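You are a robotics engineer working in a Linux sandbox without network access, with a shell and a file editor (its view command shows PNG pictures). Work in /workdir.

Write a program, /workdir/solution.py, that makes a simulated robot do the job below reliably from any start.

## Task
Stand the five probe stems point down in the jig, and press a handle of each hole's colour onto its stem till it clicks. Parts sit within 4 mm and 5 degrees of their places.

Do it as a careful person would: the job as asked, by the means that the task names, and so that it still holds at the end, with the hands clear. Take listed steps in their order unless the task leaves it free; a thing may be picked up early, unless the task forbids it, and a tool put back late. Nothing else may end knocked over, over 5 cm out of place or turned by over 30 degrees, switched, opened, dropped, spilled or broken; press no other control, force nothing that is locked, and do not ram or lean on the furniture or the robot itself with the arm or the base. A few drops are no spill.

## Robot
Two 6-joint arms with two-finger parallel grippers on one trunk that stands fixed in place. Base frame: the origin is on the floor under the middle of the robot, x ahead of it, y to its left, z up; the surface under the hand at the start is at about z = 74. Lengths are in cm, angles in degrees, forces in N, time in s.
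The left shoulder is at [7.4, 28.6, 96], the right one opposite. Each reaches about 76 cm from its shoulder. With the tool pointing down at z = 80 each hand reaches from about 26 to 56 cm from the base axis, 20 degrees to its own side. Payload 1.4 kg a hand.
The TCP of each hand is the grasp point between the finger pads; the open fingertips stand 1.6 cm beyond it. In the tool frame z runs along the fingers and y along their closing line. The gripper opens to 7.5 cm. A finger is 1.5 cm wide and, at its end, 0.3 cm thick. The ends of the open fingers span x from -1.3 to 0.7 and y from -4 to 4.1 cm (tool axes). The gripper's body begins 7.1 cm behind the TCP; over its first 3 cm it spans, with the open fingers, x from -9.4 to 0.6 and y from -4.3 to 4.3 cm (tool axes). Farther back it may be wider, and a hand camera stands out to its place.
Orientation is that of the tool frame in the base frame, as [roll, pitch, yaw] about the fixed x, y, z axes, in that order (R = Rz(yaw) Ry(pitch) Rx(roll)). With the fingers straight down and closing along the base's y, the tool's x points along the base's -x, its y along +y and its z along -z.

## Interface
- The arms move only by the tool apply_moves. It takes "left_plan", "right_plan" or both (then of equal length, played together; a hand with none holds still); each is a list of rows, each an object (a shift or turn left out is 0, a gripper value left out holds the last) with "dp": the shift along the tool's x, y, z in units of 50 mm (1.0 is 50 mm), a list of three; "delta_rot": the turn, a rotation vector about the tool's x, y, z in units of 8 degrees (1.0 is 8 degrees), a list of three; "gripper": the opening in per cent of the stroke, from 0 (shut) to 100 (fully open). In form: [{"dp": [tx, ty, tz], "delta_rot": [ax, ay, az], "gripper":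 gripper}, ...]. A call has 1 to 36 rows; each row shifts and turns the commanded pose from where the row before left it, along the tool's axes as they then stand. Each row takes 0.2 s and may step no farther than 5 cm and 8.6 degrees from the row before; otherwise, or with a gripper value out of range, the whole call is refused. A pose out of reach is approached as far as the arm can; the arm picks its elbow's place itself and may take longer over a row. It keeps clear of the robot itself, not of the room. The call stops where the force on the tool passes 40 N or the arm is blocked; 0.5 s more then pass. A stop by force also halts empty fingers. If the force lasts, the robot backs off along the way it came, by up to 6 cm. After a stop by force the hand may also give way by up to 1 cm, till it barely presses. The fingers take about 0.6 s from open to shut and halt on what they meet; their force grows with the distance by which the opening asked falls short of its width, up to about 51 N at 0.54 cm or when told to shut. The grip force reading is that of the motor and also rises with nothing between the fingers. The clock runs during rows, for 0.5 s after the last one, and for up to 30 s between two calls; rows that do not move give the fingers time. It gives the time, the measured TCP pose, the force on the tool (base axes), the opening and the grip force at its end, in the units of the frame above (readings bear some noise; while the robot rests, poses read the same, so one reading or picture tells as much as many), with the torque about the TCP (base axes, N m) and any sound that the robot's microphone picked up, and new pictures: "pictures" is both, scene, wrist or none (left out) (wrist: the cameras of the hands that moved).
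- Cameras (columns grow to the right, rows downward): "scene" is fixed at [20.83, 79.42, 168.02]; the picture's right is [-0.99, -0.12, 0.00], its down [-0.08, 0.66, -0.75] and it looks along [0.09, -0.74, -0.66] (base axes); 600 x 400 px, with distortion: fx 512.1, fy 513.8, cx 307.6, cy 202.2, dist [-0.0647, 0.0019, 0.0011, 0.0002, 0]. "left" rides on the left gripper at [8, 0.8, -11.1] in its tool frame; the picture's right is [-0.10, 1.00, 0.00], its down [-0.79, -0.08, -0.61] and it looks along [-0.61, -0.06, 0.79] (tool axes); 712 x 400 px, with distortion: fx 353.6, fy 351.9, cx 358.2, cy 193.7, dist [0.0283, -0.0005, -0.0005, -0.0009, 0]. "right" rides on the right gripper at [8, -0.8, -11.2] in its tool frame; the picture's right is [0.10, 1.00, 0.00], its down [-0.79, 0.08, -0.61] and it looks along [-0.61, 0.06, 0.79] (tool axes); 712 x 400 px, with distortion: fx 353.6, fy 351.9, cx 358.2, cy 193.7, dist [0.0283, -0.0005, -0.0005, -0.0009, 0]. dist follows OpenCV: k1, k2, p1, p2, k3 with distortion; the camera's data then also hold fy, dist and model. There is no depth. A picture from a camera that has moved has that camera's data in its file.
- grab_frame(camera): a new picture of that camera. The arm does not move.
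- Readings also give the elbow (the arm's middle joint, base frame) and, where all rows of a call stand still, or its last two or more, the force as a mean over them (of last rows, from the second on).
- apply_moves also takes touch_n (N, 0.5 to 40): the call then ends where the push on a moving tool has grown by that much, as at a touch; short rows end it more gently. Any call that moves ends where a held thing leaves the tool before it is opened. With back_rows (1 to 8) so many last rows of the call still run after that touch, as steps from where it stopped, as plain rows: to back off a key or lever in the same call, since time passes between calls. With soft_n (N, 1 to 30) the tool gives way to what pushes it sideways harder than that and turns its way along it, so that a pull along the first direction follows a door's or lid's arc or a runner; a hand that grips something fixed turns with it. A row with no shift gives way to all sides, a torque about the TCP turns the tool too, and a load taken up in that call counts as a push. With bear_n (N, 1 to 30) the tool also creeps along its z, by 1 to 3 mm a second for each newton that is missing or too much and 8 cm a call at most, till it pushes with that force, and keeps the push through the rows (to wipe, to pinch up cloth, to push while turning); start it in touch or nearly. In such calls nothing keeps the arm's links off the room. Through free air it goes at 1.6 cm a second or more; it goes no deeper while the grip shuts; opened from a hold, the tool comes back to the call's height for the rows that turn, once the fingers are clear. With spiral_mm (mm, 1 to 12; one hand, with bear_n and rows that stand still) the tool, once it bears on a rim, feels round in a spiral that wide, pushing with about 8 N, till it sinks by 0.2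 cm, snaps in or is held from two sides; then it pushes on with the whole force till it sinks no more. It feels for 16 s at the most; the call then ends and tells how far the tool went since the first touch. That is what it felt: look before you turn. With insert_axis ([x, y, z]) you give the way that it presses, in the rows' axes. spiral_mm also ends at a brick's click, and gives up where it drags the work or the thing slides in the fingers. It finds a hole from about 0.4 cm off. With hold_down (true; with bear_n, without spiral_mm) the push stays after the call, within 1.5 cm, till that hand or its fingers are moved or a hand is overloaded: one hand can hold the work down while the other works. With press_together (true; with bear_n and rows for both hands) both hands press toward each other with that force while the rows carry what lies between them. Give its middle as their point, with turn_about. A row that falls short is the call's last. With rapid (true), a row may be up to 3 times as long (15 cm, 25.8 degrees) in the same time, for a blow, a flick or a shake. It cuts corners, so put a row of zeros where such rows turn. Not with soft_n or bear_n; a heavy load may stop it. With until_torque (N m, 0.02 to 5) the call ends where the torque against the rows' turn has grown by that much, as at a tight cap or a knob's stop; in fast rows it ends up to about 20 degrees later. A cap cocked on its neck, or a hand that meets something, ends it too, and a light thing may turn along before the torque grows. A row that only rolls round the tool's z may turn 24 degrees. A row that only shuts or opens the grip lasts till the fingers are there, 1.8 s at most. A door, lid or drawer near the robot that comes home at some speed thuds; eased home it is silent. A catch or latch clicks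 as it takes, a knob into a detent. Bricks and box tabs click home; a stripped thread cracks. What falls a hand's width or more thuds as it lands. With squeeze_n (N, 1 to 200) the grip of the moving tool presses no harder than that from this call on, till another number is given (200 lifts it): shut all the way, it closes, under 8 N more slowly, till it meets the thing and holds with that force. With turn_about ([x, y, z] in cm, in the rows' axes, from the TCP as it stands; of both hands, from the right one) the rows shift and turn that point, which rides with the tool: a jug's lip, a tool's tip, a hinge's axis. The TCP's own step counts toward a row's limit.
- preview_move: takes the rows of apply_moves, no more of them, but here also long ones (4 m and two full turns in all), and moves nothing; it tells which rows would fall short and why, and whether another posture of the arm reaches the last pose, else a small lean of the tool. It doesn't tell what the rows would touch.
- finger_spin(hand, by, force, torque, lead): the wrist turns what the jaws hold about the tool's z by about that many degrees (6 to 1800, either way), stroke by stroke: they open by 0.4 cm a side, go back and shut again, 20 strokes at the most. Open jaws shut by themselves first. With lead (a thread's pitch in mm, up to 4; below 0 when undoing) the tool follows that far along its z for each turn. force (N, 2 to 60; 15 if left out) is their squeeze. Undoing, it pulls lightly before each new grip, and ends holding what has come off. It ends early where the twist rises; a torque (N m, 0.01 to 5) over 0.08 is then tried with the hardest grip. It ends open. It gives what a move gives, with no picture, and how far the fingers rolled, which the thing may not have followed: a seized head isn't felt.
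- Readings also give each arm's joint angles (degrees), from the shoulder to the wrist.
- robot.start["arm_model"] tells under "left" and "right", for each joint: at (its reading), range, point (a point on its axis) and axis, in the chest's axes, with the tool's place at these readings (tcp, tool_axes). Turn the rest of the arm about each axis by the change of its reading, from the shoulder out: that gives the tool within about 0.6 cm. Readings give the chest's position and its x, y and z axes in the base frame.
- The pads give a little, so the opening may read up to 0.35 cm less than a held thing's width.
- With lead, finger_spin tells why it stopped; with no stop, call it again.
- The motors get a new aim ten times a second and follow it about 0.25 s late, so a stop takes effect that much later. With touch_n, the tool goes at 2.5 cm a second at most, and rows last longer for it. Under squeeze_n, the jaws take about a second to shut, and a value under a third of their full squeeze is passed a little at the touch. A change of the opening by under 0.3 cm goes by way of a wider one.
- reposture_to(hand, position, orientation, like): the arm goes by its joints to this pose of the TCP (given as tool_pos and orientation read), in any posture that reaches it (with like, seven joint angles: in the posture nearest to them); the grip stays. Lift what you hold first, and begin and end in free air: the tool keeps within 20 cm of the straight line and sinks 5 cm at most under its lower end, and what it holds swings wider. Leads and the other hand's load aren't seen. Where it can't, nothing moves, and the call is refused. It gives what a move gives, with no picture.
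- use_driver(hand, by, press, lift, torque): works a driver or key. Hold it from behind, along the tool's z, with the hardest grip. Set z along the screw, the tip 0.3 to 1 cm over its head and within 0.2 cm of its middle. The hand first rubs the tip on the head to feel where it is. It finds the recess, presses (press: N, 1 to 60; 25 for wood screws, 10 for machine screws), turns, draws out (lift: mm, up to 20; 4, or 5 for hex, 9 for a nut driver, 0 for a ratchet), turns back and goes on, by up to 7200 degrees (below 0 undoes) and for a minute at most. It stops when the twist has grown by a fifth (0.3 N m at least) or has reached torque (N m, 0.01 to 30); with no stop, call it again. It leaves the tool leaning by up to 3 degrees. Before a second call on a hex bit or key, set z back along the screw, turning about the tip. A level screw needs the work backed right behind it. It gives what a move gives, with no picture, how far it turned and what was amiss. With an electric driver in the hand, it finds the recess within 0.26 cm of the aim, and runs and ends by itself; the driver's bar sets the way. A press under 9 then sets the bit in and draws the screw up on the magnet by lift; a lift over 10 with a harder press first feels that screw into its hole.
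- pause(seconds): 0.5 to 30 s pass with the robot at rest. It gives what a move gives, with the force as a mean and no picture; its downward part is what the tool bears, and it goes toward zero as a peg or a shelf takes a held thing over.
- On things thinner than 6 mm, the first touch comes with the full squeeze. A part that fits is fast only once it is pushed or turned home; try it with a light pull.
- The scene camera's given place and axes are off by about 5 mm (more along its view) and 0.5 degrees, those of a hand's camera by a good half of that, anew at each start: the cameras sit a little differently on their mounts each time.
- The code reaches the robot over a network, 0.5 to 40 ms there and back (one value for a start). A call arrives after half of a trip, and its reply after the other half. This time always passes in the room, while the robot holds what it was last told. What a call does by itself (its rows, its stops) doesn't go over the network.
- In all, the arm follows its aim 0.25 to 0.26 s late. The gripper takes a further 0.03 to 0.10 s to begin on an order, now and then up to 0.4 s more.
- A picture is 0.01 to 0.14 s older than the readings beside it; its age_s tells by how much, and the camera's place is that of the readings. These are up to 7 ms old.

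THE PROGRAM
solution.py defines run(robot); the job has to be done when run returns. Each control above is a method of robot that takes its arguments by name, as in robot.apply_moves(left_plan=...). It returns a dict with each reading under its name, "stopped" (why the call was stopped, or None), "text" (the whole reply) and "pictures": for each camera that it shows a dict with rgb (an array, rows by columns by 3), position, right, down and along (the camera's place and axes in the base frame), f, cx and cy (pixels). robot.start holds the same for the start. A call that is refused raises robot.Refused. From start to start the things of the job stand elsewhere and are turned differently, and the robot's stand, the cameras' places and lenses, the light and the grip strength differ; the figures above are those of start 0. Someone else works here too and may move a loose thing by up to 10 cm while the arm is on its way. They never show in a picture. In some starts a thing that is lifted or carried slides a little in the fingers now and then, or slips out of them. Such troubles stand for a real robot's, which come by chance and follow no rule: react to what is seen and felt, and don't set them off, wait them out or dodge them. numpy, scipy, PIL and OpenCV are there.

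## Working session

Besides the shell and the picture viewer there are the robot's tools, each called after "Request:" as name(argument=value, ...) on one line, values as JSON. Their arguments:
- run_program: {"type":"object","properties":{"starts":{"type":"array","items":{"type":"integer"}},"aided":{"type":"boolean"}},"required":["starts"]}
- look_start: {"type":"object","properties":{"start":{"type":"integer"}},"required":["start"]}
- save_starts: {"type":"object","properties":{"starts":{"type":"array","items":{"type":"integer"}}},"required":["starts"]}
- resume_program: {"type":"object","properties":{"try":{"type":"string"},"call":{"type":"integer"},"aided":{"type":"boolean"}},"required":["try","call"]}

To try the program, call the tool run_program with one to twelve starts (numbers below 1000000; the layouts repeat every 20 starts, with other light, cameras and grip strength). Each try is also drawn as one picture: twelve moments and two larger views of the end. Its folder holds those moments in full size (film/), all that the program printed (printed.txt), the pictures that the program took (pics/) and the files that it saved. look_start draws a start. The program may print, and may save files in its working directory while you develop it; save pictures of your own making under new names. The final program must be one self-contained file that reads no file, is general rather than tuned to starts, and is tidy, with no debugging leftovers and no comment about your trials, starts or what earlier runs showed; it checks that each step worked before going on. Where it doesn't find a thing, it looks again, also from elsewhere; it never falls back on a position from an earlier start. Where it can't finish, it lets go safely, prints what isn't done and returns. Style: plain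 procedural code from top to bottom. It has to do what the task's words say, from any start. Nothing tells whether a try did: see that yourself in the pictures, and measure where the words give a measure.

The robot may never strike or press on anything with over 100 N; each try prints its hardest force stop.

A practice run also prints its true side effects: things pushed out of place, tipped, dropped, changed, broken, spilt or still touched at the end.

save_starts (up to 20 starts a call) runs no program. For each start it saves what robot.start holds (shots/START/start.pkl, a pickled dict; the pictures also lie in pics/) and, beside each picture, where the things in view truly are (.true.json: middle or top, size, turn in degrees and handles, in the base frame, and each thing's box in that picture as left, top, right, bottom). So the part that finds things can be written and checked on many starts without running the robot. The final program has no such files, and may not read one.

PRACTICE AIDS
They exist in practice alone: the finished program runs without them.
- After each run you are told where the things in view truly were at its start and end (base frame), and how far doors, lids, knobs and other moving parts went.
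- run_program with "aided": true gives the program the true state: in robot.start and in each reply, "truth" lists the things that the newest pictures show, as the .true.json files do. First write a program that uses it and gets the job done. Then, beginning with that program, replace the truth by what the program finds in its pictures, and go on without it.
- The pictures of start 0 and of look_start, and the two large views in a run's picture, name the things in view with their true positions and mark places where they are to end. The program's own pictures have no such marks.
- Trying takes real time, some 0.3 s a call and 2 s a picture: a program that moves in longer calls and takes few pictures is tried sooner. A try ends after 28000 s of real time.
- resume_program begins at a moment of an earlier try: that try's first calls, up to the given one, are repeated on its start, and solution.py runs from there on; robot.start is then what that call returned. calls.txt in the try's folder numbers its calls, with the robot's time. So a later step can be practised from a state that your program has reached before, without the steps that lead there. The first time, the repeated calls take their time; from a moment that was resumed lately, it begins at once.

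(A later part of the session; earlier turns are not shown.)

View /workdir/runs/022_start0/film.png

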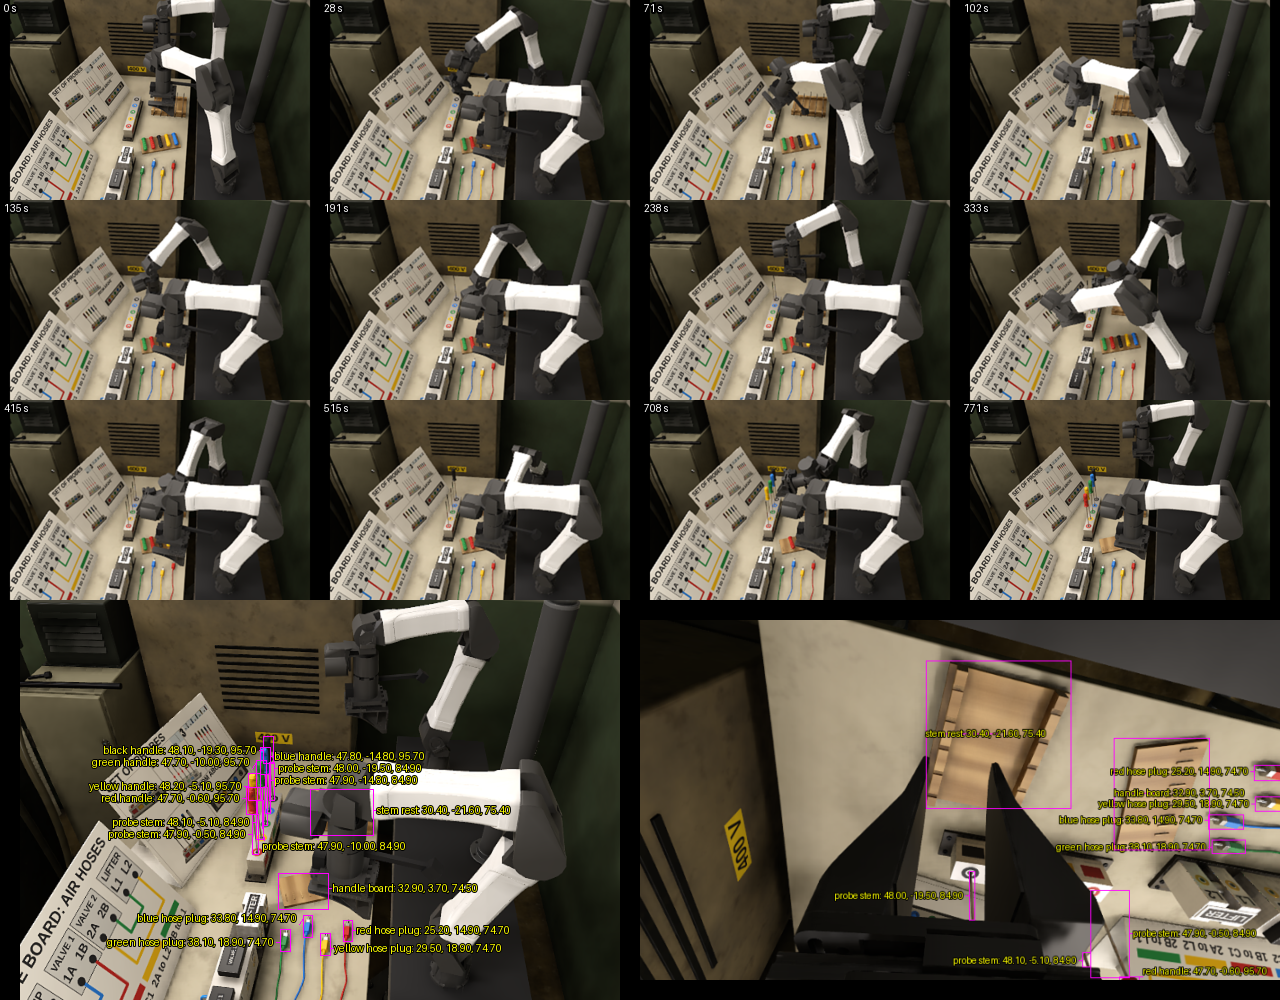

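Request:
run_program(starts=[1,2,3,4,5,6], aided=true)

```text
start 1: the program ran to its end; ended at 1167 s after 748 calls; force stops 0; side effects: none; picture: runs/023_start1/film.png
truly, at the start (base frame, cm): probe stem middle [27.8, -26.6, 76.6], turned 107.0 degrees; probe stem middle [31.3, -25.8, 76.6], turned 107.0 degrees; probe stem middle [34.8, -24.9, 76.6], turned 107.0 degrees; probe stem middle [38.2, -23.4, 76.6], turned 107.0 degrees; probe stem middle [41.6, -22.5, 76.6], turned 107.0 degrees; red handle middle [36.8, 4.2, 75.7], turned 76.0 degrees; yellow handle middle [29.7, 5.2, 75.7], turned 76.0 degrees; green handle middle [40.4, 3.7, 75.7], turned 76.0 degrees; blue handle middle [26.1, 5.7, 75.7], turned 76.0 degrees; black handle middle [33.2, 4.7, 75.7], turned 76.0 degrees; stem rest middle [34.8, -24.7, 75.4], turned -73.0 degrees; handle board middle [33.2, 4.7, 74.5], turned -98.0 degrees; red hose plug middle [25.2, 14.9, 74.7], turned 90.0 degrees; blue hose plug middle [33.8, 14.9, 74.7], turned 90.0 degrees; yellow hose plug middle [29.5, 18.9, 74.7], turned 90.0 degrees; green hose plug middle [38.1, 18.9, 74.7], turned 90.0 degrees
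truly, at the end (base frame, cm): probe stem middle [48.0, -14.9, 84.9], turned -164.0 degrees; probe stem middle [47.9, -19.7, 84.9], turned -155.0 degrees; probe stem middle [47.9, -9.9, 84.9], turned -161.0 degrees; probe stem middle [47.9, -5.1, 84.9], turned -166.0 degrees; probe stem middle [48.0, -0.6, 84.9], turned -171.0 degrees; red handle middle [48.0, -0.7, 95.7], turned -178.0 degrees; yellow handle middle [47.9, -4.9, 95.7], turned -170.0 degrees; green handle middle [47.8, -9.8, 95.7], turned -165.0 degrees; blue handle middle [48.0, -15.1, 95.7], turned -166.0 degrees; black handle middle [47.7, -19.7, 95.8], turned 159.0 degrees; stem rest middle [34.6, -24.7, 75.4], turned -72.0 degrees; yellow hose plug middle [29.5, 18.9, 74.7], turned 90.0 degrees; red hose plug middle [25.2, 14.9, 74.7], turned 90.0 degrees; blue hose plug middle [33.8, 14.9, 74.7], turned 90.0 degrees; green hose plug middle [38.1, 18.9, 74.7], turned 90.0 degrees; handle board middle [34.6, 3.8, 74.5], turned -96.0 degrees
left', 'f0.49 s1.00 e0.24'), ('right', 'f0.43 s0.32 e0.25')]
      push 718 deep -0.62 force 0.0 off [-0.21  0.17] tilt [0.24 0.07] lead [-0.4   0.93  0.58 -2.74 -0.54 -1.37] F [0.2 0.1 3. ]
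      push 719 deep -0.14 force 0.0 off [-0.1   0.08] tilt [ 0.13 -0.09] lead [-0.53  1.27  0.63 -3.12 -0.55 -1.67] F [-1.   0.   3.5]
      push 720 deep -0.11 force 0.0 off [0.13 0.17] tilt [-0.92 -0.72] lead [-0.54  1.42  0.73 -1.23 -0.36 -1.2 ] F [-1.4  0.7  4.5]
      push 721 deep -0.08 force 1.0 off [0.13 0.16] tilt [-0.89 -0.69] lead [-0.53  1.    0.76  2.25 -0.15 -0.79] F [0.4 2.4 3.5]
      push 722 deep 0.01 force 2.0 off [0.11 0.15] tilt [-0.72 -0.61] lead [-0.54  0.72  0.81  5.25 -0.06 -0.59] F [0.5 0.8 2.3]
      push 723 deep 0.00 force 2.0 off [0.03 0.03] tilt [-0.28 -0.08] lead [-0.58  0.53  0.69  6.05  0.   -0.23] F [1.3 2.2 2.4]
   PUSHED red nudge [0 0] deep 0.00 False
   measure 180 [ 0.07  0.   -0.  ] [-0.01  0.    0.73] ['f0.74 s0.38 e0.71']
   stem [ 0.2   0.13 -0.06] [('left', 'f0.50 s1.00 e0.24')]
   measure 182 [-0.04 -0.   -0.08] [ 0.   -0.   -0.03] ['f0.74 s0.38 e0.69']
   stem [ 0.37 -0.24 -0.53] [('left', 'f0.50 s1.00 e0.24'), ('right', 'f0.33 s0.16 e0.17')]
      push 734 deep -1.64 force 0.0 off [-0.28  0.29] tilt [0.32 0.44] lead [-0.64  1.01  0.96 -3.46 -0.87 -1.38] F [-1.2 -0.3  3.1]
      push 735 deep -0.69 force 0.0 off [-0.09 -0.28] tilt [0.7  0.89] lead [-0.44  1.25  0.48 -3.35 -0.43 -1.32] F [-1.   0.2  2.7]
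      push 736 deep 0.29 force 0.0 off [-0.05 -0.11] tilt [0.46 0.6 ] lead [ 0.15  1.14  0.15 -2.76  0.61 -1.29] F [ 1.  -0.1  3.3]
      push 737 deep 1.16 force 0.0 off [ 0.01 -0.06] tilt [0.39 0.52] lead [ 0.24  0.97  0.51 -2.94  0.8  -1.22] F [0.9 0.2 3.4]
      push 738 deep 1.78 force 0.0 off [-0.12 -0.12] tilt [0.14 0.23] lead [ 0.13  1.13  0.36 -2.73  0.4  -1.21] F [ 1.  -0.8  2.6]
      push 739 deep 2.18 force 0.0 off [-0.02  0.02] tilt [-0.47 -0.35] lead [-0.    1.09  0.34 -1.67 -0.67 -0.9 ] F [0.4 0.2 3.9]
      push 740 deep 2.21 force 0.0 off [0.   0.11] tilt [-0.73 -0.9 ] lead [-0.22  1.52  0.32 -0.93 -0.85  0.27] F [-1.5 -0.4  4.8]
      push 741 deep 2.23 force 1.0 off [0.04 0.1 ] tilt [-0.74 -0.98] lead [-0.26  1.24  0.44  1.89 -1.12  0.16] F [-1.6 -0.4  4.6]
   SOUND 742 heard: snap
      push 742 deep 2.42 force 2.2 off [-0.   -0.02] tilt [-0.32 -0.17] lead [-0.32  1.11  0.6   4.27 -1.34  0.5 ] F [-0.9 -1.2  4. ]
   PUSHED red nudge [0.   0.35] deep 2.42 True
   shows 184 red f0.71 s0.86 e0.53 off -0.00

start 2: the program ran to its end; ended at 1142 s after 616 calls; force stops 0; side effects: none; picture: runs/023_start2/film.png
truly, at the start (base frame, cm): probe stem middle [28.9, -20.0, 76.6], turned 92.0 degrees; probe stem middle [32.5, -20.1, 76.6], turned 92.0 degrees; probe stem middle [36.1, -20.2, 76.6], turned 92.0 degrees; probe stem middle [39.7, -19.7, 76.6], turned 92.0 degrees; probe stem middle [43.3, -19.8, 76.6], turned 92.0 degrees; red handle middle [40.9, -2.1, 75.7], turned 80.0 degrees; yellow handle middle [33.7, -1.6, 75.7], turned 80.0 degrees; green handle middle [44.5, -2.4, 75.7], turned 80.0 degrees; blue handle middle [30.1, -1.4, 75.7], turned 80.0 degrees; black handle middle [37.3, -1.9, 75.7], turned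 80.0 degrees; stem rest middle [36.1, -20.0, 75.4], turned -88.0 degrees; yellow hose plug middle [34.5, 23.9, 74.7], turned 90.0 degrees; red hose plug middle [30.2, 19.9, 74.7], turned 90.0 degrees; green hose plug middle [43.1, 23.9, 74.7], turned 90.0 degrees; blue hose plug middle [38.8, 19.9, 74.7], turned 90.0 degrees; handle board middle [37.3, -1.9, 74.5], turned -94.0 degrees
truly, at the end (base frame, cm): probe stem middle [28.9, -20.1, 76.6], turned 166.0 degrees; probe stem middle [52.9, -9.8, 84.9], turned -165.0 degrees; probe stem middle [52.8, -14.6, 84.9], turned -151.0 degrees; probe stem middle [52.9, -5.1, 84.9], turned -162.0 degrees; probe stem middle [52.9, -0.3, 84.9], turned -150.0 degrees; red handle middle [41.6, -2.4, 75.7], turned 84.0 degrees; yellow handle middle [52.8, -0.4, 95.7], turned 179.0 degrees; green handle middle [52.7, -5.2, 95.7], turned 179.0 degrees; blue handle middle [52.7, -9.8, 95.7], turned -179.0 degrees; black handle middle [52.6, -14.6, 95.7], turned -152.0 degrees; red hose plug middle [30.2, 19.9, 74.7], turned 90.0 degrees; yellow hose plug middle [34.5, 23.9, 74.7], turned 90.0 degrees; stem rest middle [36.1, -20.0, 75.4], turned -88.0 degrees; blue hose plug middle [38.8, 19.9, 74.7], turned 90.0 degrees; green hose plug middle [43.1, 23.9, 74.7], turned 90.0 degrees; handle board middle [38.0, -2.2, 74.5], turned -92.0 degrees
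, 'f0.48 s0.58 e0.55')]
   grip (np.float64(8.58674816847871), ('right', 20, np.float64(0.0))) 21
   examine 199 right [32.23 -2.05 75.28] [ 0.02  1.   -0.01] [['f0.75 s0.91 e0.80', 'f0.71 s1.00 e0.78'], ['f0.55 s0.86 e0.21', 'f0.56 s1.00 e0.37']]
      truth {'centre': [34.4, -2.0, 75.7], 'yaw': 82.0, 'tilt': 90}
   grip (np.float64(8.586801685723831), ('right', 20, np.float64(0.0))) 21
   low 200 [-0.07  0.04  0.  ] ['f0.90 s1.00 e0.82']
   down 587 [ 0.11 -0.06 -0.8 ] [-3.7 -7.2  5.7]
   shut 1.62 [ 0.03 -0.04 -0.8 ]
   lifted 201 [2.72 0.01 1.8 ] [-0.94 -0.03 -0.34] ['f0.63 s0.36 e0.61']
   watch left 479 sight -90.0 [ -60.   38.   20. -105.] seen 1.00 [ 9.6  37.89 74.1  33.58 39.83 58.39]
   measure 202 [0.06 0.   0.63] [-0.68  0.    2.02] ['f0.71 s0.45 e0.67']
   stem [ 0.15  0.17 -0.4 ] [('left', 'f0.32 s1.00 e0.24')]
   measure 204 [-0.18 -0.   -0.12] [-0.04  0.    0.12] ['f0.70 s0.34 e0.69']
   stem [ 0.22  0.02 -0.41] [('left', 'f0.31 s1.00 e0.21'), ('right', 'f0.42 s0.20 e0.42')]
      push 601 deep -1.74 force 0.0 off [ 0.08 -0.1 ] tilt [-0.03 -0.08] lead [ 0.21  1.33  0.3  -0.7   0.27 -0.46] F [-1.5  1.   3.2]
      push 602 deep -1.07 force 0.0 off [ 0.03 -0.14] tilt [0.24 0.19] lead [ 0.47  1.44  0.37 -0.84  0.68  0.53] F [-0.3  1.2  3.5]
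      push 603 deep -0.06 force 0.0 off [ 0.09 -0.09] tilt [0.36 0.27] lead [ 0.54  1.05  0.4  -0.67  1.09  0.66] F [-0.3 -0.2  3.2]
      push 604 deep 0.41 force 0.0 off [ 0.02 -0.1 ] tilt [ 0.02 -0.41] lead [ 0.75  1.44  0.23 -0.69  1.49  0.45] F [0.3 0.9 3.9]
      push 605 deep 1.24 force 0.0 off [ 0.02 -0.  ] tilt [ 0.21 -0.05] lead [ 0.86  1.26  0.38 -0.57  1.78 -0.39] F [ 0.3 -0.2  2.5]
      push 606 deep 1.74 force 0.0 off [-0.03 -0.04] tilt [ 0.09 -0.07] lead [ 0.91  1.49  0.53 -1.04  1.9  -0.49] F [-0.2 -0.2  3.7]
      push 607 deep 2.37 force 0.0 off [-0.02 -0.03] tilt [ 0.08 -0.08] lead [ 0.98  1.54  0.43 -1.07  2.03 -0.61] F [0.9 0.1 3.1]
      push 608 deep 2.43 force 0.0 off [0.2  0.06] tilt [-0.88 -0.57] lead [ 0.94  1.77  0.59 -0.28  1.61 -0.5 ] F [-0.3 -1.4  3.6]
      push 609 deep 2.44 force 1.0 off [0.19 0.08] tilt [-0.87 -0.55] lead [ 0.9   1.77  0.46  2.55  1.08 -0.44] F [-0.2 -1.9  2.9]
   SOUND 610 heard: snap
      push 610 deep 2.63 force 2.2 off [0.05 0.08] tilt [-0.52 -0.22] lead [ 0.75  1.78  0.4   5.23  0.48 -0.49] F [-0.6 -1.5  2.8]
   PUSHED yellow nudge [0 0] deep 2.63 True
   shows 206 yellow f0.72 s1.00 e0.56 off -0.28
Not done: the red hole lacks its stem and handle.

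start 3: the program ran to its end; ended at 741 s after 464 calls; force stops 0; side effects: none; picture: runs/023_start3/film.png
truly, at the start (base frame, cm): probe stem middle [30.2, -19.1, 76.6], turned 99.0 degrees; probe stem middle [33.8, -18.7, 76.6], turned 99.0 degrees; probe stem middle [37.4, -18.3, 76.6], turned 99.0 degrees; probe stem middle [40.9, -17.4, 76.6], turned 99.0 degrees; probe stem middle [44.5, -17.0, 76.6], turned 99.0 degrees; red handle middle [40.3, 3.6, 75.7], turned 91.0 degrees; yellow handle middle [33.1, 2.6, 75.7], turned 91.0 degrees; green handle middle [43.8, 4.1, 75.7], turned 91.0 degrees; blue handle middle [29.6, 2.1, 75.7], turned 91.0 degrees; black handle middle [36.7, 3.1, 75.7], turned 91.0 degrees; stem rest middle [37.4, -18.1, 75.4], turned -81.0 degrees; red hose plug middle [30.2, 14.9, 74.7], turned 90.0 degrees; handle board middle [36.7, 3.1, 74.5], turned -82.0 degrees; blue hose plug middle [38.8, 14.9, 74.7], turned 90.0 degrees; yellow hose plug middle [34.5, 18.9, 74.7], turned 90.0 degrees; green hose plug middle [43.1, 18.9, 74.7], turned 90.0 degrees
truly, at the end (base frame, cm): probe stem middle [52.9, -14.9, 84.9], turned -165.0 degrees; probe stem middle [53.1, -19.7, 84.9], turned -159.0 degrees; probe stem middle [52.9, -10.0, 84.9], turned -167.0 degrees; probe stem middle [52.9, -5.4, 84.9], turned -165.0 degrees; probe stem middle [52.9, -0.5, 84.9], turned -158.0 degrees; red handle middle [52.7, -0.6, 95.7], turned -172.0 degrees; yellow handle middle [52.8, -5.5, 95.7], turned 177.0 degrees; green handle middle [52.7, -10.1, 95.7], turned -168.0 degrees; blue handle middle [52.8, -15.1, 95.7], turned -178.0 degrees; black handle middle [53.1, -19.8, 95.7], turned -157.0 degrees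; red hose plug middle [30.2, 14.9, 74.7], turned 90.0 degrees; yellow hose plug middle [34.5, 18.9, 74.7], turned 90.0 degrees; stem rest middle [37.1, -18.2, 75.4], turned -81.0 degrees; blue hose plug middle [38.8, 14.9, 74.7], turned 90.0 degrees; green hose plug middle [43.1, 18.9, 74.7], turned 90.0 degrees; handle board middle [37.5, 3.4, 74.5], turned -80.0 degrees
[-1.9 -1.8  6. ]
   SOUND 419 heard: snap
      push 419 deep 2.34 force 4.3 off [-0.04 -0.17] tilt [0.43 0.45] lead [-0.12  2.5   1.78  5.21 -1.58  0.1 ] F [-0.3 -0.5  7.2]
   PUSHED yellow nudge [0 0] deep 2.34 True
   shows 110 yellow f0.79 s0.64 e0.68 off -0.08
== red red n 424 t 680.3
   survey 111 right [34.    2.69] [(array([41.  ,  4.34]), 'f0.70 s0.89 e0.53')]
   grip (np.float64(18.471920531443725), ('right', 10, np.float64(-8.0))) 9
   examine 113 right [41.15  4.29 75.49] [-0.22  0.97 -0.  ] [['f0.71 s1.00 e0.61', 'f0.84 s1.00 e0.65'], ['f0.48 s1.00 e0.33', 'f0.50 s1.00 e0.35']]
      truth {'centre': [40.7, 3.6, 75.7], 'yaw': 96.0, 'tilt': 90}
   grip (np.float64(18.471920531443725), ('right', 10, np.float64(-8.0))) 9
   low 114 [ 0.04 -0.04 -0.  ] ['f0.83 s1.00 e0.50']
   down 437 [ 0.14 -0.38 -0.73] [-6.9 -5.5  5.8]
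   shut 1.56 [ 0.06 -0.45 -0.66]
   lifted 115 [ 2.97 -0.03  1.18] [-0.99 -0.   -0.17] ['f0.48 s0.38 e0.28']
   watch left 449 sight -90.0 [ -60.   38.   24. -105.] seen 1.00 [ 5.35 41.2  63.87 51.46 35.93 53.32]
   measure 116 [-0.34  0.    0.4 ] [ 0.26 -0.   -1.41] ['f0.74 s0.41 e0.70']
   stem [-0.14 -0.05 -0.18] [('left', 'f0.40 s1.00 e0.27')]
   measure 118 [-0.02  0.    0.  ] [-0.11  0.    0.55] ['f0.73 s0.38 e0.67']
   stem [-0.12 -0.04 -0.18] [('left', 'f0.39 s1.00 e0.26')]
      push 451 deep -0.64 force 0.0 off [-0.   -0.03] tilt [ 0.5  -0.06] lead [ 0.39  0.45  1.52 -2.06  0.34 -1.01] F [-0.2 -0.1  2.4]
      push 452 deep 0.20 force 0.0 off [0.04 0.04] tilt [ 0.08 -0.01] lead [ 0.41  0.41  1.52 -1.82  0.35 -1.09] F [0.6 1.1 3.4]
      push 453 deep 1.05 force 0.0 off [-0.07 -0.02] tilt [-0.01  0.45] lead [ 0.35  0.54  1.16 -1.21  0.46 -0.6 ] F [0.6 0.5 3.2]
      push 454 deep 1.81 force 0.0 off [-0.04  0.05] tilt [0.08 0.15] lead [ 0.28  0.56  1.13 -1.11  0.37  0.35] F [ 0.6 -0.3  2.5]
      push 455 deep 2.50 force 0.0 off [-0.05  0.1 ] tilt [-0.09 -0.07] lead [ 0.15  0.61  1.02 -0.74  0.33  0.35] F [ 0.6 -1.   2. ]
      push 456 deep 2.57 force 0.0 off [0.07 0.15] tilt [-0.54 -0.65] lead [-0.1   1.12  1.16 -0.51  0.29  0.21] F [-0.2  0.4  4.3]
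      push 457 deep 2.61 force 1.0 off [0.1  0.13] tilt [-0.65 -0.7 ] lead [-0.19  1.07  1.22  2.05 -0.09  0.18] F [-0.5 -0.3  3.9]
   SOUND 458 heard: snap
      push 458 deep 2.71 force 2.2 off [ 0.07 -0.06] tilt [-0.47 -0.11] lead [-0.2   1.17  1.31  4.32 -0.76  0.4 ] F [-0.9 -1.2  4.9]
   PUSHED red nudge [0 0] deep 2.71 True
   shows 120 red f0.74 s0.77 e0.69 off -0.26

start 4: the program ran to its end; ended at 747 s after 474 calls; force stops 0; side effects: none; picture: runs/023_start4/film.png
truly, at the start (base frame, cm): probe stem middle [30.8, -16.7, 76.6], turned 83.0 degrees; probe stem middle [34.4, -17.3, 76.6], turned 83.0 degrees; probe stem middle [37.9, -17.9, 76.6], turned 83.0 degrees; probe stem middle [41.6, -17.9, 76.6], turned 83.0 degrees; probe stem middle [45.1, -18.6, 76.6], turned 83.0 degrees; red handle middle [42.0, 8.7, 75.7], turned 81.0 degrees; yellow handle middle [34.8, 9.1, 75.7], turned 81.0 degrees; green handle middle [45.6, 8.5, 75.7], turned 81.0 degrees; blue handle middle [31.2, 9.3, 75.7], turned 81.0 degrees; black handle middle [38.4, 8.9, 75.7], turned 81.0 degrees; stem rest middle [38.0, -17.7, 75.4], turned -97.0 degrees; handle board middle [38.4, 8.9, 74.5], turned -93.0 degrees; red hose plug middle [30.2, 19.9, 74.7], turned 90.0 degrees; blue hose plug middle [38.8, 19.9, 74.7], turned 90.0 degrees; yellow hose plug middle [34.5, 23.9, 74.7], turned 90.0 degrees; green hose plug middle [43.1, 23.9, 74.7], turned 90.0 degrees
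truly, at the end (base frame, cm): probe stem middle [52.9, -5.1, 84.9], turned -167.0 degrees; probe stem middle [53.0, -9.7, 84.9], turned -164.0 degrees; probe stem middle [52.9, -14.6, 84.9], turned -152.0 degrees; probe stem middle [52.9, -0.3, 84.9], turned -165.0 degrees; probe stem middle [53.1, 4.5, 84.9], turned -136.0 degrees; red handle middle [53.2, 4.5, 95.7], turned 168.0 degrees; yellow handle middle [52.7, -0.5, 95.7], turned 163.0 degrees; green handle middle [52.7, -5.3, 95.7], turned 171.0 degrees; blue handle middle [53.0, -9.5, 95.7], turned 161.0 degrees; black handle middle [52.7, -14.6, 95.7], turned 157.0 degrees; red hose plug middle [30.2, 19.9, 74.7], turned 90.0 degrees; yellow hose plug middle [34.5, 23.9, 74.7], turned 90.0 degrees; blue hose plug middle [38.8, 19.9, 74.7], turned 90.0 degrees; stem rest middle [38.0, -17.8, 75.4], turned -97.0 degrees; green hose plug middle [43.1, 23.9, 74.7], turned 90.0 degrees; handle board middle [39.8, 8.2, 74.5], turned -91.0 degrees
]
   survey 118 left [43.46  0.  ] [(array([44.15,  6.15]), 'f0.71 s1.00 e0.51')]
   grip (np.float64(28.942289540421942), ('left', 10, np.float64(0.0))) 9
   examine 120 left [44.18  5.88 75.87] [ 0.03  1.   -0.03] [['f0.87 s0.89 e0.66', 'f0.82 s1.00 e0.40'], ['f0.62 s0.89 e0.65', 'f0.56 s1.00 e0.52']]
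      truth {'centre': [43.3, 8.0, 75.7], 'yaw': 84.0, 'tilt': 90}
   grip (np.float64(27.953985776796483), ('left', 10, np.float64(0.0))) 10
   low 121 [ 0.04 -0.    0.  ] ['f0.83 s1.00 e0.53']
   down 445 [ 0.21  0.04 -0.46] [-1.2  1.3  5.3]
   shut 1.62 [ 0.23 -0.03 -0.43]
   lifted 122 [2.84 0.04 0.97] [-0.98 -0.03 -0.18] ['f0.51 s0.36 e0.35']
   watch right 951 sight 70.0 [60. 38. 28. 90.] seen 1.00 [ 7.65 45.01 44.77 68.14 36.72 40.16]
   measure 123 [-0.33  0.    0.3 ] [ 0.07 -0.   -0.38] ['f0.54 s0.43 e0.48']
   stem [ 0.29 -0.24 -0.28] [('right', 'f0.54 s1.00 e0.15')]
   measure 125 [-0.02  0.    0.06] [ 0.21  0.   -1.05] ['f0.59 s0.34 e0.51']
   stem [ 0.34 -0.15 -0.33] [('right', 'f0.54 s1.00 e0.16'), ('left', 'f0.50 s0.29 e0.41')]
      push 459 deep -1.40 force 0.0 off [-0.09 -0.21] tilt [-0.36  0.37] lead [-0.21  1.11 -0.67  1.   -0.22  0.35] F [-3.   1.4  1.6]
      push 460 deep -0.29 force 0.0 off [-0.08  0.05] tilt [ 0.42 -0.19] lead [-0.24  0.72  0.17 -0.33  0.34  0.32] F [ 0.  -1.   3.2]
      push 461 deep 0.31 force 0.0 off [-0.03  0.07] tilt [ 0.42 -0.19] lead [-0.23  0.93  0.76 -1.62  0.36  0.22] F [ 0.3 -0.9  3.6]
      push 462 deep 0.88 force 0.0 off [-0.01  0.06] tilt [-0.01  0.1 ] lead [-0.14  1.03  0.65 -1.55  0.48  0.17] F [ 0.4 -0.9  4. ]
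      push 463 deep 1.51 force 0.0 off [0.05 0.02] tilt [-0.1   0.16] lead [-0.12  0.9   0.59 -1.22  0.46  0.11] F [ 0.1 -0.9  3.2]
      push 464 deep 2.11 force 0.0 off [0.02 0.04] tilt [-0.1   0.15] lead [-0.08  0.87  0.45 -0.9   0.45  0.03] F [ 0.9 -0.8  3. ]
      push 465 deep 2.22 force 0.0 off [ 0.09 -0.01] tilt [-0.7   0.56] lead [-0.06  1.23  0.34 -0.22  0.5  -0.06] F [0.1 0.  4.6]
      push 466 deep 2.23 force 1.0 off [ 0.09 -0.01] tilt [-0.69  0.55] lead [-0.08  1.27  0.12  2.68  0.46 -0.05] F [-1.2  2.   3.4]
      push 467 deep 2.28 force 2.2 off [0.07 0.03] tilt [-0.64  0.47] lead [-0.11  1.37 -0.1   5.8   0.19 -0.07] F [-0.9  1.8  2. ]
   SOUND 468 heard: snap
      push 468 deep 2.42 force 3.5 off [0.1  0.09] tilt [-0.19 -0.25] lead [-0.01  1.59  0.27  7.94 -0.03  0.24] F [-0.6  0.3  2.4]
   PUSHED red nudge [0 0] deep 2.42 True
   shows 127 red f0.55 s0.69 e0.31 off -0.15

start 5: the program ran to its end; ended at 892 s after 546 calls; force stops 0; side effects: none; picture: runs/023_start5/film.png
truly, at the start (base frame, cm): probe stem middle [25.8, -10.9, 76.6], turned 86.0 degrees; probe stem middle [29.4, -11.3, 76.6], turned 86.0 degrees; probe stem middle [33.0, -11.7, 76.6], turned 86.0 degrees; probe stem middle [36.6, -11.6, 76.6], turned 86.0 degrees; probe stem middle [40.2, -12.0, 76.6], turned 86.0 degrees; red handle middle [36.8, 7.8, 75.7], turned 78.0 degrees; yellow handle middle [29.6, 8.6, 75.7], turned 78.0 degrees; green handle middle [40.4, 7.5, 75.7], turned 78.0 degrees; blue handle middle [26.0, 9.0, 75.7], turned 78.0 degrees; black handle middle [33.2, 8.2, 75.7], turned 78.0 degrees; handle board middle [33.2, 8.2, 74.5], turned -96.0 degrees; blue hose plug middle [33.8, 24.9, 74.7], turned 90.0 degrees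; stem rest middle [33.0, -11.5, 75.4], turned -94.0 degrees; yellow hose plug middle [29.5, 28.9, 74.7], turned 90.0 degrees; green hose plug middle [38.1, 28.9, 74.7], turned 90.0 degrees
truly, at the end (base frame, cm): probe stem middle [47.9, 9.5, 84.9], turned -163.0 degrees; probe stem middle [48.0, -9.5, 84.9], turned -156.0 degrees; probe stem middle [47.9, -4.8, 84.9], turned -162.0 degrees; probe stem middle [47.9, 0.1, 84.9], turned -167.0 degrees; probe stem middle [47.9, 4.7, 84.9], turned -158.0 degrees; red handle middle [47.8, 9.3, 95.7], turned -177.0 degrees; yellow handle middle [47.7, 4.7, 95.7], turned 175.0 degrees; green handle middle [47.7, 0.2, 95.7], turned -154.0 degrees; blue handle middle [47.7, -4.9, 95.7], turned -175.0 degrees; black handle middle [48.0, -9.4, 95.7], turned 147.0 degrees; red hose plug middle [25.2, 24.9, 74.7], turned 90.0 degrees; yellow hose plug middle [29.5, 28.9, 74.7], turned 90.0 degrees; blue hose plug middle [33.8, 24.9, 74.7], turned 90.0 degrees; green hose plug middle [38.1, 28.9, 74.7], turned 90.0 degrees; stem rest middle [32.8, -11.6, 75.4], turned -93.0 degrees; handle board middle [33.4, 7.7, 74.5], turned -92.0 degrees
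 yellow f0.86 s0.70 e0.65 off -0.30
== red red n 501 t 814.6
   survey 133 left [28.56  7.39] [(array([35.82,  7.06]), 'f0.68 s0.63 e0.11')]
   survey 134 left [28.69  0.  ] [(array([35.76,  6.99]), 'f0.72 s0.71 e0.74')]
   grip (np.float64(14.207730319543877), ('right', 0, np.float64(0.0))) 7
   examine 136 right [35.78  6.79 76.03] [-0.03  1.   -0.02] [['f0.69 s1.00 e0.35', 'f0.74 s1.00 e0.34'], ['f0.42 s1.00 e0.14', 'f0.48 s1.00 e0.05']]
      truth {'centre': [37.3, 7.3, 75.7], 'yaw': 7.0, 'tilt': 91}
   grip (np.float64(15.84410588167161), ('right', 0, np.float64(0.0))) 7
   low 137 [ 0.08 -0.01 -0.  ] ['f0.83 s1.00 e0.57']
   down 518 [ 0.59  0.26 -0.43] [-2.1 -4.4  3.6]
   shut 1.53 [ 0.37  0.13 -0.4 ]
   lifted 138 [2.47 0.1  0.41] [-1.    0.01 -0.01] ['f0.56 s0.28 e0.54']
   watch left 441 sight -90.0 [-60.  38.  24. -90.] seen 1.00 [-4.63 32.13 70.68 67.23 38.99 24.87]
   measure 139 [-0.43 -0.    0.16] [ 0.04 -0.   -1.55] ['f0.71 s0.41 e0.58']
   stem [-0.14 -0.03 -0.23] [('left', 'f0.56 s1.00 e0.24')]
   measure 141 [-0.09 -0.   -0.04] [-0.01  0.    0.33] ['f0.72 s0.40 e0.53']
   stem [-0.16 -0.   -0.32] [('left', 'f0.55 s1.00 e0.23'), ('right', 'f0.32 s0.30 e0.23')]
      push 532 deep -1.16 force 0.0 off [-0.09 -0.15] tilt [0.43 0.65] lead [ 0.27  1.8   0.08 -1.14 -0.16 -0.33] F [-0.1 -2.4  3.3]
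      push 533 deep -0.18 force 0.0 off [-0.04 -0.02] tilt [0.25 0.35] lead [ 0.26  1.46  0.39 -1.17  0.23 -0.4 ] F [0.4 1.3 2.8]
      push 534 deep 0.43 force 0.0 off [-0.02  0.06] tilt [0.13 0.17] lead [ 0.21  1.45  0.71 -1.62  0.22 -0.47] F [0.7 0.4 3.1]
      push 535 deep 0.87 force 0.0 off [-0.05  0.  ] tilt [-0.08 -0.16] lead [ 0.18  1.71  0.58 -1.6   0.33 -0.46] F [0.9 0.2 3.3]
      push 536 deep 1.62 force 0.0 off [-0.08 -0.05] tilt [-0.04 -0.06] lead [ 0.12  1.63  0.2  -1.07  0.21 -0.46] F [ 0.2 -0.3  3.3]
      push 537 deep 2.17 force 0.0 off [-0.08 -0.05] tilt [-0.02 -0.04] lead [ 0.12  1.85 -0.1  -0.95  0.36 -0.49] F [-1.3 -2.2  2.6]
      push 538 deep 2.24 force 0.0 off [-0.01  0.11] tilt [-0.53 -0.89] lead [ 0.18  2.32 -0.67 -0.21  0.45 -0.51] F [-5.1 -5.6  4.3]
      push 539 deep 2.25 force 1.0 off [0.05 0.19] tilt [-0.44 -0.65] lead [ 0.07  2.25 -0.32  1.87  0.4  -0.41] F [-3.8 -7.   3.2]
   SOUND 540 heard: snap
      push 540 deep 2.41 force 2.2 off [ 0.03 -0.  ] tilt [-0.19  0.15] lead [ 0.04  2.22  0.12  3.69  0.14 -0.02] F [-1.  -2.7  3.9]
   PUSHED red nudge [0 0] deep 2.41 True
   shows 143 red f0.77 s0.76 e0.64 off -0.11

start 6: the program ran to its end; ended at 764 s after 473 calls; force stops 0; side effects: none; picture: runs/023_start6/film.png
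truly, at the start (base frame, cm): probe stem middle [30.0, -19.2, 76.6], turned 92.0 degrees; probe stem middle [33.6, -19.3, 76.6], turned 92.0 degrees; probe stem middle [37.2, -19.3, 76.6], turned 92.0 degrees; probe stem middle [40.8, -18.8, 76.6], turned 92.0 degrees; probe stem middle [44.4, -18.9, 76.6], turned 92.0 degrees; red handle middle [40.2, 1.1, 75.7], turned 95.0 degrees; yellow handle middle [33.1, -0.3, 75.7], turned 95.0 degrees; green handle middle [43.7, 1.8, 75.7], turned 95.0 degrees; blue handle middle [29.6, -1.0, 75.7], turned 95.0 degrees; black handle middle [36.6, 0.4, 75.7], turned 95.0 degrees; stem rest middle [37.2, -19.1, 75.4], turned -88.0 degrees; red hose plug middle [30.2, 14.9, 74.7], turned 90.0 degrees; handle board middle [36.6, 0.4, 74.5], turned -79.0 degrees; blue hose plug middle [38.8, 14.9, 74.7], turned 90.0 degrees; yellow hose plug middle [34.5, 18.9, 74.7], turned 90.0 degrees; green hose plug middle [43.1, 18.9, 74.7], turned 90.0 degrees
truly, at the end (base frame, cm): probe stem middle [52.9, -10.1, 84.9], turned -168.0 degrees; probe stem middle [52.9, -19.5, 84.9], turned -157.0 degrees; probe stem middle [53.0, -5.3, 84.9], turned -168.0 degrees; probe stem middle [52.9, -0.3, 84.9], turned -158.0 degrees; red handle middle [52.9, -0.2, 95.7], turned -177.0 degrees; yellow handle middle [53.0, -5.5, 95.7], turned -178.0 degrees; green handle middle [52.7, -10.1, 95.7], turned -174.0 degrees; red hose plug middle [30.2, 14.9, 74.7], turned 90.0 degrees; yellow hose plug middle [34.5, 18.9, 74.7], turned 90.0 degrees; stem rest middle [36.9, -19.2, 75.4], turned -88.0 degrees; blue hose plug middle [38.8, 14.9, 74.7], turned 90.0 degrees; green hose plug middle [43.1, 18.9, 74.7], turned 90.0 degrees; handle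 board middle [37.1, 0.2, 74.5], turned -75.0 degrees
-3.4  2.6]
   PUSHED yellow nudge [0 0] deep 2.49 True
   shows 114 yellow f0.75 s0.82 e0.58 off -0.09
== red red n 428 t 690.6
   survey 115 right [32.86 -1.15] [(array([39.63,  0.54]), 'f0.72 s0.85 e0.55'), (array([51.53, -2.66]), 'f0.41 s0.67 e0.55')]
   grip (np.float64(11.363511607294635), ('right', 10, np.float64(0.0))) 16
   examine 117 right [39.83  0.3  75.78] [-0.26  0.96  0.01] [['f0.73 s1.00 e0.42', 'f0.83 s1.00 e0.56'], ['f0.49 s1.00 e0.39', 'f0.52 s1.00 e0.37']]
      truth {'centre': [40.7, 0.9, 75.7], 'yaw': 97.0, 'tilt': 90}
   grip (np.float64(11.363511607294635), ('right', 10, np.float64(0.0))) 16
   low 118 [ 0.09 -0.03 -0.  ] ['f0.86 s0.80 e0.62']
   down 441 [ 0.31  0.22 -0.56] [-6.2 -4.9  6.3]
   shut 1.6 [ 0.26  0.14 -0.57]
   lifted 119 [2.74 0.1  1.1 ] [-0.98 -0.01 -0.18] ['f0.50 s0.36 e0.35']
   watch left 442 sight -90.0 [-90.  38.  28.  30.] seen 1.00 [ 21.36  33.64  44.69  76.59  65.27 -88.25]
   measure 120 [0. 0. 0.] [-0. -0.  0.] []
   measure 120 [0. 0. 0.] [-0. -0.  0.] []
   measure 121 [-0.09 -0.   -0.03] [ 0.06 -0.   -0.31] ['f0.72 s0.34 e0.65']
   stem [-0.12  0.03 -0.49] [('left', 'f0.51 s1.00 e0.22')]
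   measure 123 [-0.13 -0.   -0.05] [ 0.01 -0.   -0.08] ['f0.68 s0.33 e0.53']
   stem [-0.19  0.14 -0.36] [('left', 'f0.50 s1.00 e0.23'), ('right', 'f0.25 s0.35 e0.29')]
      push 460 deep -0.67 force 0.0 off [-0.17  0.01] tilt [0.47 0.21] lead [-0.27  1.91 -1.03 -0.83  0.67  0.39] F [-2.4 -2.3  1.3]
      push 461 deep 0.51 force 0.0 off [-0.16 -0.12] tilt [0.87 0.71] lead [-0.41  1.6   0.46 -1.69  0.6   0.24] F [0.  0.8 2.2]
      push 462 deep 1.19 force 0.0 off [-0.09 -0.07] tilt [-0.06 -0.11] lead [-0.35  1.7   0.05 -1.26  0.57 -0.35] F [-0.3 -0.4  3.2]
      push 463 deep 1.73 force 0.0 off [-0.02 -0.01] tilt [-0.07 -0.12] lead [-0.39  1.81 -0.03 -1.21  0.52 -0.51] F [-0.5  0.2  3.9]
      push 464 deep 2.25 force 0.0 off [-0.05 -0.05] tilt [-0.39 -0.29] lead [-0.39  1.97 -0.04 -0.29  0.55 -0.35] F [-0.3 -0.1  3.4]
      push 465 deep 2.31 force 0.0 off [0.17 0.07] tilt [-1.1  -0.89] lead [-0.46  2.15 -0.65  0.72  0.19 -0.29] F [-3.2 -4.4  3.6]
      push 466 deep 2.31 force 1.0 off [0.18 0.08] tilt [-0.97 -0.77] lead [-0.4   1.97 -0.71  3.91 -0.11 -0.31] F [-3.2 -3.7  2.3]
   SOUND 467 heard: snap
      push 467 deep 2.42 force 2.2 off [0.16 0.07] tilt [-0.14  0.06] lead [-0.36  1.87  0.04  5.5  -0.41 -0.14] F [-1.7 -1.4  2.6]
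   PUSHED red nudge [0 0] deep 2.42 True
   shows 125 red f0.78 s0.99 e0.69 off -0.49
```

```bash
cd /workdir; cat > dev/p.sh <<'EOF'
#!/bin/bash
# p.sh run [grep -v pattern] 
sed 's/np.float32//g; s/np.float64//g; s/array//g' /workdir/runs/$1/printed.txt | grep -v -E "${2:- push }" | cut -c1-${3:-200}
EOF
chmod +x dev/p.sh; for s in 1 2 3 4 5 6; do echo "#### $s"; dev/p.sh 023_start$s | grep -E '^==|^At|^While|^Not|STOP|PUSHED|shows|SOUND' | awk '{printf "%s | ", $0} /shows|^At|^Not/{print ""}' | sed 's/  */ /g' | cut -c1-260; done
```

```text
#### 1
== stem black n 62 t 107.2 | PUSHED stem nudge [0 0] deep 3.97 False | shows 34 stem f0.59 s0.78 e0.24 off -0.82 | 
== stem blue n 100 t 170.3 | PUSHED stem nudge [0 0] deep 4.08 False | shows 42 stem f0.61 s0.79 e0.21 off -0.49 | 
== stem green n 138 t 233.1 | PUSHED stem nudge [0 0] deep 3.65 False | shows 51 stem f0.60 s0.78 e0.24 off -0.64 | 
== stem yellow n 178 t 299.8 | PUSHED stem nudge [0 0] deep 4.11 False | shows 59 stem f0.55 s0.78 e0.21 off -0.61 | 
== stem red n 217 t 363.7 | PUSHED stem nudge [0 0] deep 4.07 False | shows 67 stem f0.49 s0.79 e0.25 off -0.25 | 
== black black n 256 t 427.3 | STOP 302 stopped in row 2 (right hand): the arm was blocked; the commanded pose is now the measured one | PUSHED black nudge [0 0] deep 1.14 False | PUSHED black nudge [0. 0.35] deep -0.03 False | PUSHED black nudge [ 0. -0.35] d
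== black black n 420 t 671.5 | STOP 459 stopped in row 2 (right hand): the arm was blocked; the commanded pose is now the measured one | PUSHED black nudge [0 0] deep 2.16 False | shows 113 black f0.61 s1.00 e0.57 off -0.27 | 
== blue blue n 464 t 743.9 | SOUND 498 heard: snap | PUSHED blue nudge [0 0] deep 2.64 True | shows 123 blue f0.85 s0.79 e0.82 off -0.14 | 
== green green n 503 t 801.8 | PUSHED green nudge [0 0] deep 0.16 False | PUSHED green nudge [0. 0.35] deep 0.13 False | PUSHED green nudge [ 0. -0.35] deep 0.11 False | SOUND 597 heard: snap | PUSHED green nudge [0 0] deep 2.54 True | shows 148 green f0.86 s0
== yellow yellow n 602 t 929.0 | At the yellow hole: the left arm does not get where it is sent. | 
== yellow yellow n 646 t 1009.8 | SOUND 680 heard: snap | PUSHED yellow nudge [0 0] deep 2.51 True | shows 168 yellow f0.89 s0.76 e0.82 off -0.55 | 
== red red n 685 t 1072.2 | PUSHED red nudge [0 0] deep 0.00 False | SOUND 742 heard: snap | PUSHED red nudge [0. 0.35] deep 2.42 True | shows 184 red f0.71 s0.86 e0.53 off -0.00 | 
#### 2
== stem black n 56 t 97.4 | PUSHED stem nudge [0 0] deep 3.69 False | shows 32 stem f0.36 s0.78 e0.28 off -0.70 | 
== stem blue n 94 t 166.0 | PUSHED stem nudge [0 0] deep 4.12 False | shows 40 stem f0.34 s0.79 e0.34 off -0.49 | 
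== stem green n 133 t 234.0 | PUSHED stem nudge [0 0] deep 3.79 False | shows 52 stem f0.35 s0.79 e0.25 off -0.32 | 
== stem yellow n 179 t 320.4 | PUSHED stem nudge [0 0] deep 3.80 False | shows 60 stem f0.34 s0.79 e0.23 off -0.44 | 
== stem red n 218 t 388.2 | At the red hole: no hand reaches the stem as it lies. | 
== stem red n 256 t 469.8 | At the red hole: no hand reaches the stem as it lies. | 
== stem red n 293 t 551.6 | At the red hole: no hand reaches the stem as it lies. | 
== stem red n 332 t 638.6 | At the red hole: no hand reaches the stem as it lies. | 
== stem red n 369 t 716.8 | At the red hole: no hand reaches the stem as it lies. | 
== black black n 406 t 797.2 | At the black hole: a pose is out of reach of the right arm. | 
== black black n 438 t 859.7 | SOUND 470 heard: snap | PUSHED black nudge [0 0] deep 2.71 True | shows 168 black f0.58 s1.00 e0.41 off -0.46 | 
== blue blue n 475 t 928.9 | SOUND 515 heard: snap | PUSHED blue nudge [0 0] deep 2.60 True | shows 180 blue f0.87 s0.95 e0.81 off -0.36 | 
== green green n 520 t 995.8 | SOUND 564 heard: snap | PUSHED green nudge [0 0] deep 2.90 True | shows 193 green f0.89 s0.77 e0.86 off -0.27 | 
== yellow yellow n 569 t 1067.7 | SOUND 610 heard: snap | PUSHED yellow nudge [0 0] deep 2.63 True | shows 206 yellow f0.72 s1.00 e0.56 off -0.28 | 
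Not done: the red hole lacks its stem and handle. | 
#### 3
== stem black n 56 t 95.7 | PUSHED stem nudge [0 0] deep 3.97 False | shows 32 stem f0.41 s0.79 e0.20 off -0.27 | 
== stem blue n 95 t 160.7 | PUSHED stem nudge [0 0] deep 4.14 False | shows 40 stem f0.42 s0.78 e0.26 off -0.51 | 
== stem green n 134 t 224.5 | PUSHED stem nudge [0 0] deep 3.67 False | shows 50 stem f0.41 s0.79 e0.19 off -0.40 | 
== stem yellow n 176 t 294.8 | PUSHED stem nudge [0 0] deep 4.27 False | shows 58 stem f0.52 s0.79 e0.22 off -0.46 | 
== stem red n 215 t 358.7 | PUSHED stem nudge [0 0] deep 3.93 False | shows 66 stem f0.47 s0.79 e0.21 off -0.29 | 
== black black n 254 t 420.8 | SOUND 289 heard: snap | PUSHED black nudge [0 0] deep 2.44 True | shows 76 black f0.72 s1.00 e0.63 off -0.22 | 
== blue blue n 294 t 482.9 | SOUND 330 heard: snap | PUSHED blue nudge [0 0] deep 2.67 True | shows 86 blue f0.87 s1.00 e0.84 off -0.25 | 
== green green n 335 t 544.5 | SOUND 367 heard: snap | PUSHED green nudge [0 0] deep 2.53 True | shows 96 green f0.87 s0.90 e0.83 off -0.37 | 
== yellow yellow n 372 t 599.5 | SOUND 419 heard: snap | PUSHED yellow nudge [0 0] deep 2.34 True | shows 110 yellow f0.79 s0.64 e0.68 off -0.08 | 
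== red red n 424 t 680.3 | SOUND 458 heard: snap | PUSHED red nudge [0 0] deep 2.71 True | shows 120 red f0.74 s0.77 e0.69 off -0.26 | 
#### 4
== stem black n 56 t 96.9 | PUSHED stem nudge [0 0] deep 3.90 False | shows 32 stem f0.63 s0.78 e0.25 off -0.67 | 
== stem blue n 94 t 158.9 | PUSHED stem nudge [0 0] deep 3.76 False | shows 40 stem f0.65 s0.78 e0.21 off -0.63 | 
== stem green n 132 t 220.2 | PUSHED stem nudge [0 0] deep 4.01 False | shows 48 stem f0.65 s0.78 e0.29 off -0.50 | 
== stem yellow n 170 t 281.3 | PUSHED stem nudge [0 0] deep 3.90 False | shows 59 stem f0.59 s0.78 e0.20 off -0.62 | 
== stem red n 214 t 353.0 | PUSHED stem nudge [0 0] deep 3.89 False | shows 67 stem f0.35 s0.79 e0.20 off -0.24 | 
== black black n 253 t 421.5 | SOUND 290 heard: snap | PUSHED black nudge [0 0] deep 2.36 True | shows 77 black f0.75 s1.00 e0.40 off -0.37 | 
== blue blue n 295 t 486.3 | SOUND 335 heard: snap | PUSHED blue nudge [0 0] deep 2.24 True | shows 89 blue f0.53 s1.00 e0.47 off 0.12 | 
== green green n 340 t 548.1 | SOUND 374 heard: snap | PUSHED green nudge [0 0] deep 2.31 True | shows 99 green f0.57 s1.00 e0.57 off -0.37 | 
== yellow yellow n 379 t 605.4 | SOUND 422 heard: snap | PUSHED yellow nudge [0 0] deep 2.35 True | shows 114 yellow f0.47 s1.00 e0.46 off -0.34 | 
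== red red n 427 t 674.9 | SOUND 468 heard: snap | PUSHED red nudge [0 0] deep 2.42 True | shows 127 red f0.55 s0.69 e0.31 off -0.15 | 
#### 5
== stem black n 62 t 107.0 | PUSHED stem nudge [0 0] deep 3.98 False | shows 34 stem f0.65 s0.78 e0.23 off -0.68 | 
== stem blue n 101 t 170.7 | PUSHED stem nudge [0 0] deep 3.66 False | shows 42 stem f0.63 s0.78 e0.21 off -0.63 | 
== stem green n 139 t 232.0 | PUSHED stem nudge [0 0] deep 3.70 False | shows 50 stem f0.69 s0.79 e0.25 off -0.51 | 
== stem yellow n 177 t 294.1 | PUSHED stem nudge [0 0] deep 4.14 False | shows 58 stem f0.66 s0.79 e0.22 off -0.34 | 
== stem red n 216 t 356.7 | At the red hole: no hand reaches the stem as it lies. | 
== stem red n 226 t 377.1 | PUSHED stem nudge [0 0] deep 4.21 False | shows 74 stem f0.67 s0.79 e0.20 off -0.34 | 
== black black n 272 t 448.9 | At the black hole: a pose is out of reach of the right arm. | 
== black black n 320 t 537.0 | SOUND 355 heard: snap | PUSHED black nudge [0 0] deep 2.54 True | shows 95 black f0.73 s1.00 e0.48 off 0.02 | 
== blue blue n 360 t 594.6 | SOUND 399 heard: snap | PUSHED blue nudge [0 0] deep 2.48 True | shows 107 blue f0.91 s0.55 e0.88 off -0.36 | 
== green green n 404 t 660.4 | SOUND 443 heard: snap | PUSHED green nudge [0 0] deep 2.62 True | shows 117 green f0.89 s0.51 e0.78 off -0.53 | 
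== yellow yellow n 448 t 731.1 | SOUND 496 heard: snap | PUSHED yellow nudge [0 0] deep 2.54 True | shows 132 yellow f0.86 s0.70 e0.65 off -0.30 | 
== red red n 501 t 814.6 | SOUND 540 heard: snap | PUSHED red nudge [0 0] deep 2.41 True | shows 143 red f0.77 s0.76 e0.64 off -0.11 | 
#### 6
== stem black n 56 t 92.1 | PUSHED stem nudge [0 0] deep 3.71 False | shows 32 stem f0.59 s0.78 e0.19 off -0.71 | 
== stem blue n 94 t 156.8 | PUSHED stem nudge [0 0] deep 3.87 False | shows 40 stem f0.62 s0.77 e0.26 off -0.83 | 
== stem green n 132 t 219.2 | PUSHED stem nudge [0 0] deep 4.14 False | shows 48 stem f0.64 s0.78 e0.23 off -0.80 | 
== stem yellow n 171 t 283.4 | PUSHED stem nudge [0 0] deep 4.50 False | shows 60 stem f0.64 s0.78 e0.23 off -0.73 | 
== stem red n 217 t 362.9 | PUSHED stem nudge [0 0] deep 4.19 False | shows 68 stem f0.64 s0.79 e0.21 off -0.50 | 
== black black n 255 t 424.4 | SOUND 296 heard: snap | PUSHED black nudge [0 0] deep 2.55 True | shows 79 black f0.84 s1.00 e0.75 off -0.53 | 
== blue blue n 301 t 497.3 | SOUND 339 heard: snap | PUSHED blue nudge [0 0] deep 2.56 True | shows 91 blue f0.78 s0.77 e0.78 off -0.10 | 
== green green n 344 t 562.9 | SOUND 380 heard: snap | PUSHED green nudge [0 0] deep 2.51 True | shows 102 green f0.82 s0.78 e0.85 off -0.32 | 
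== yellow yellow n 385 t 625.2 | SOUND 423 heard: snap | PUSHED yellow nudge [0 0] deep 2.49 True | shows 114 yellow f0.75 s0.82 e0.58 off -0.09 | 
== red red n 428 t 690.6 | SOUND 467 heard: snap | PUSHED red nudge [0 0] deep 2.42 True | shows 125 red f0.78 s0.99 e0.69 off -0.49 | 
```

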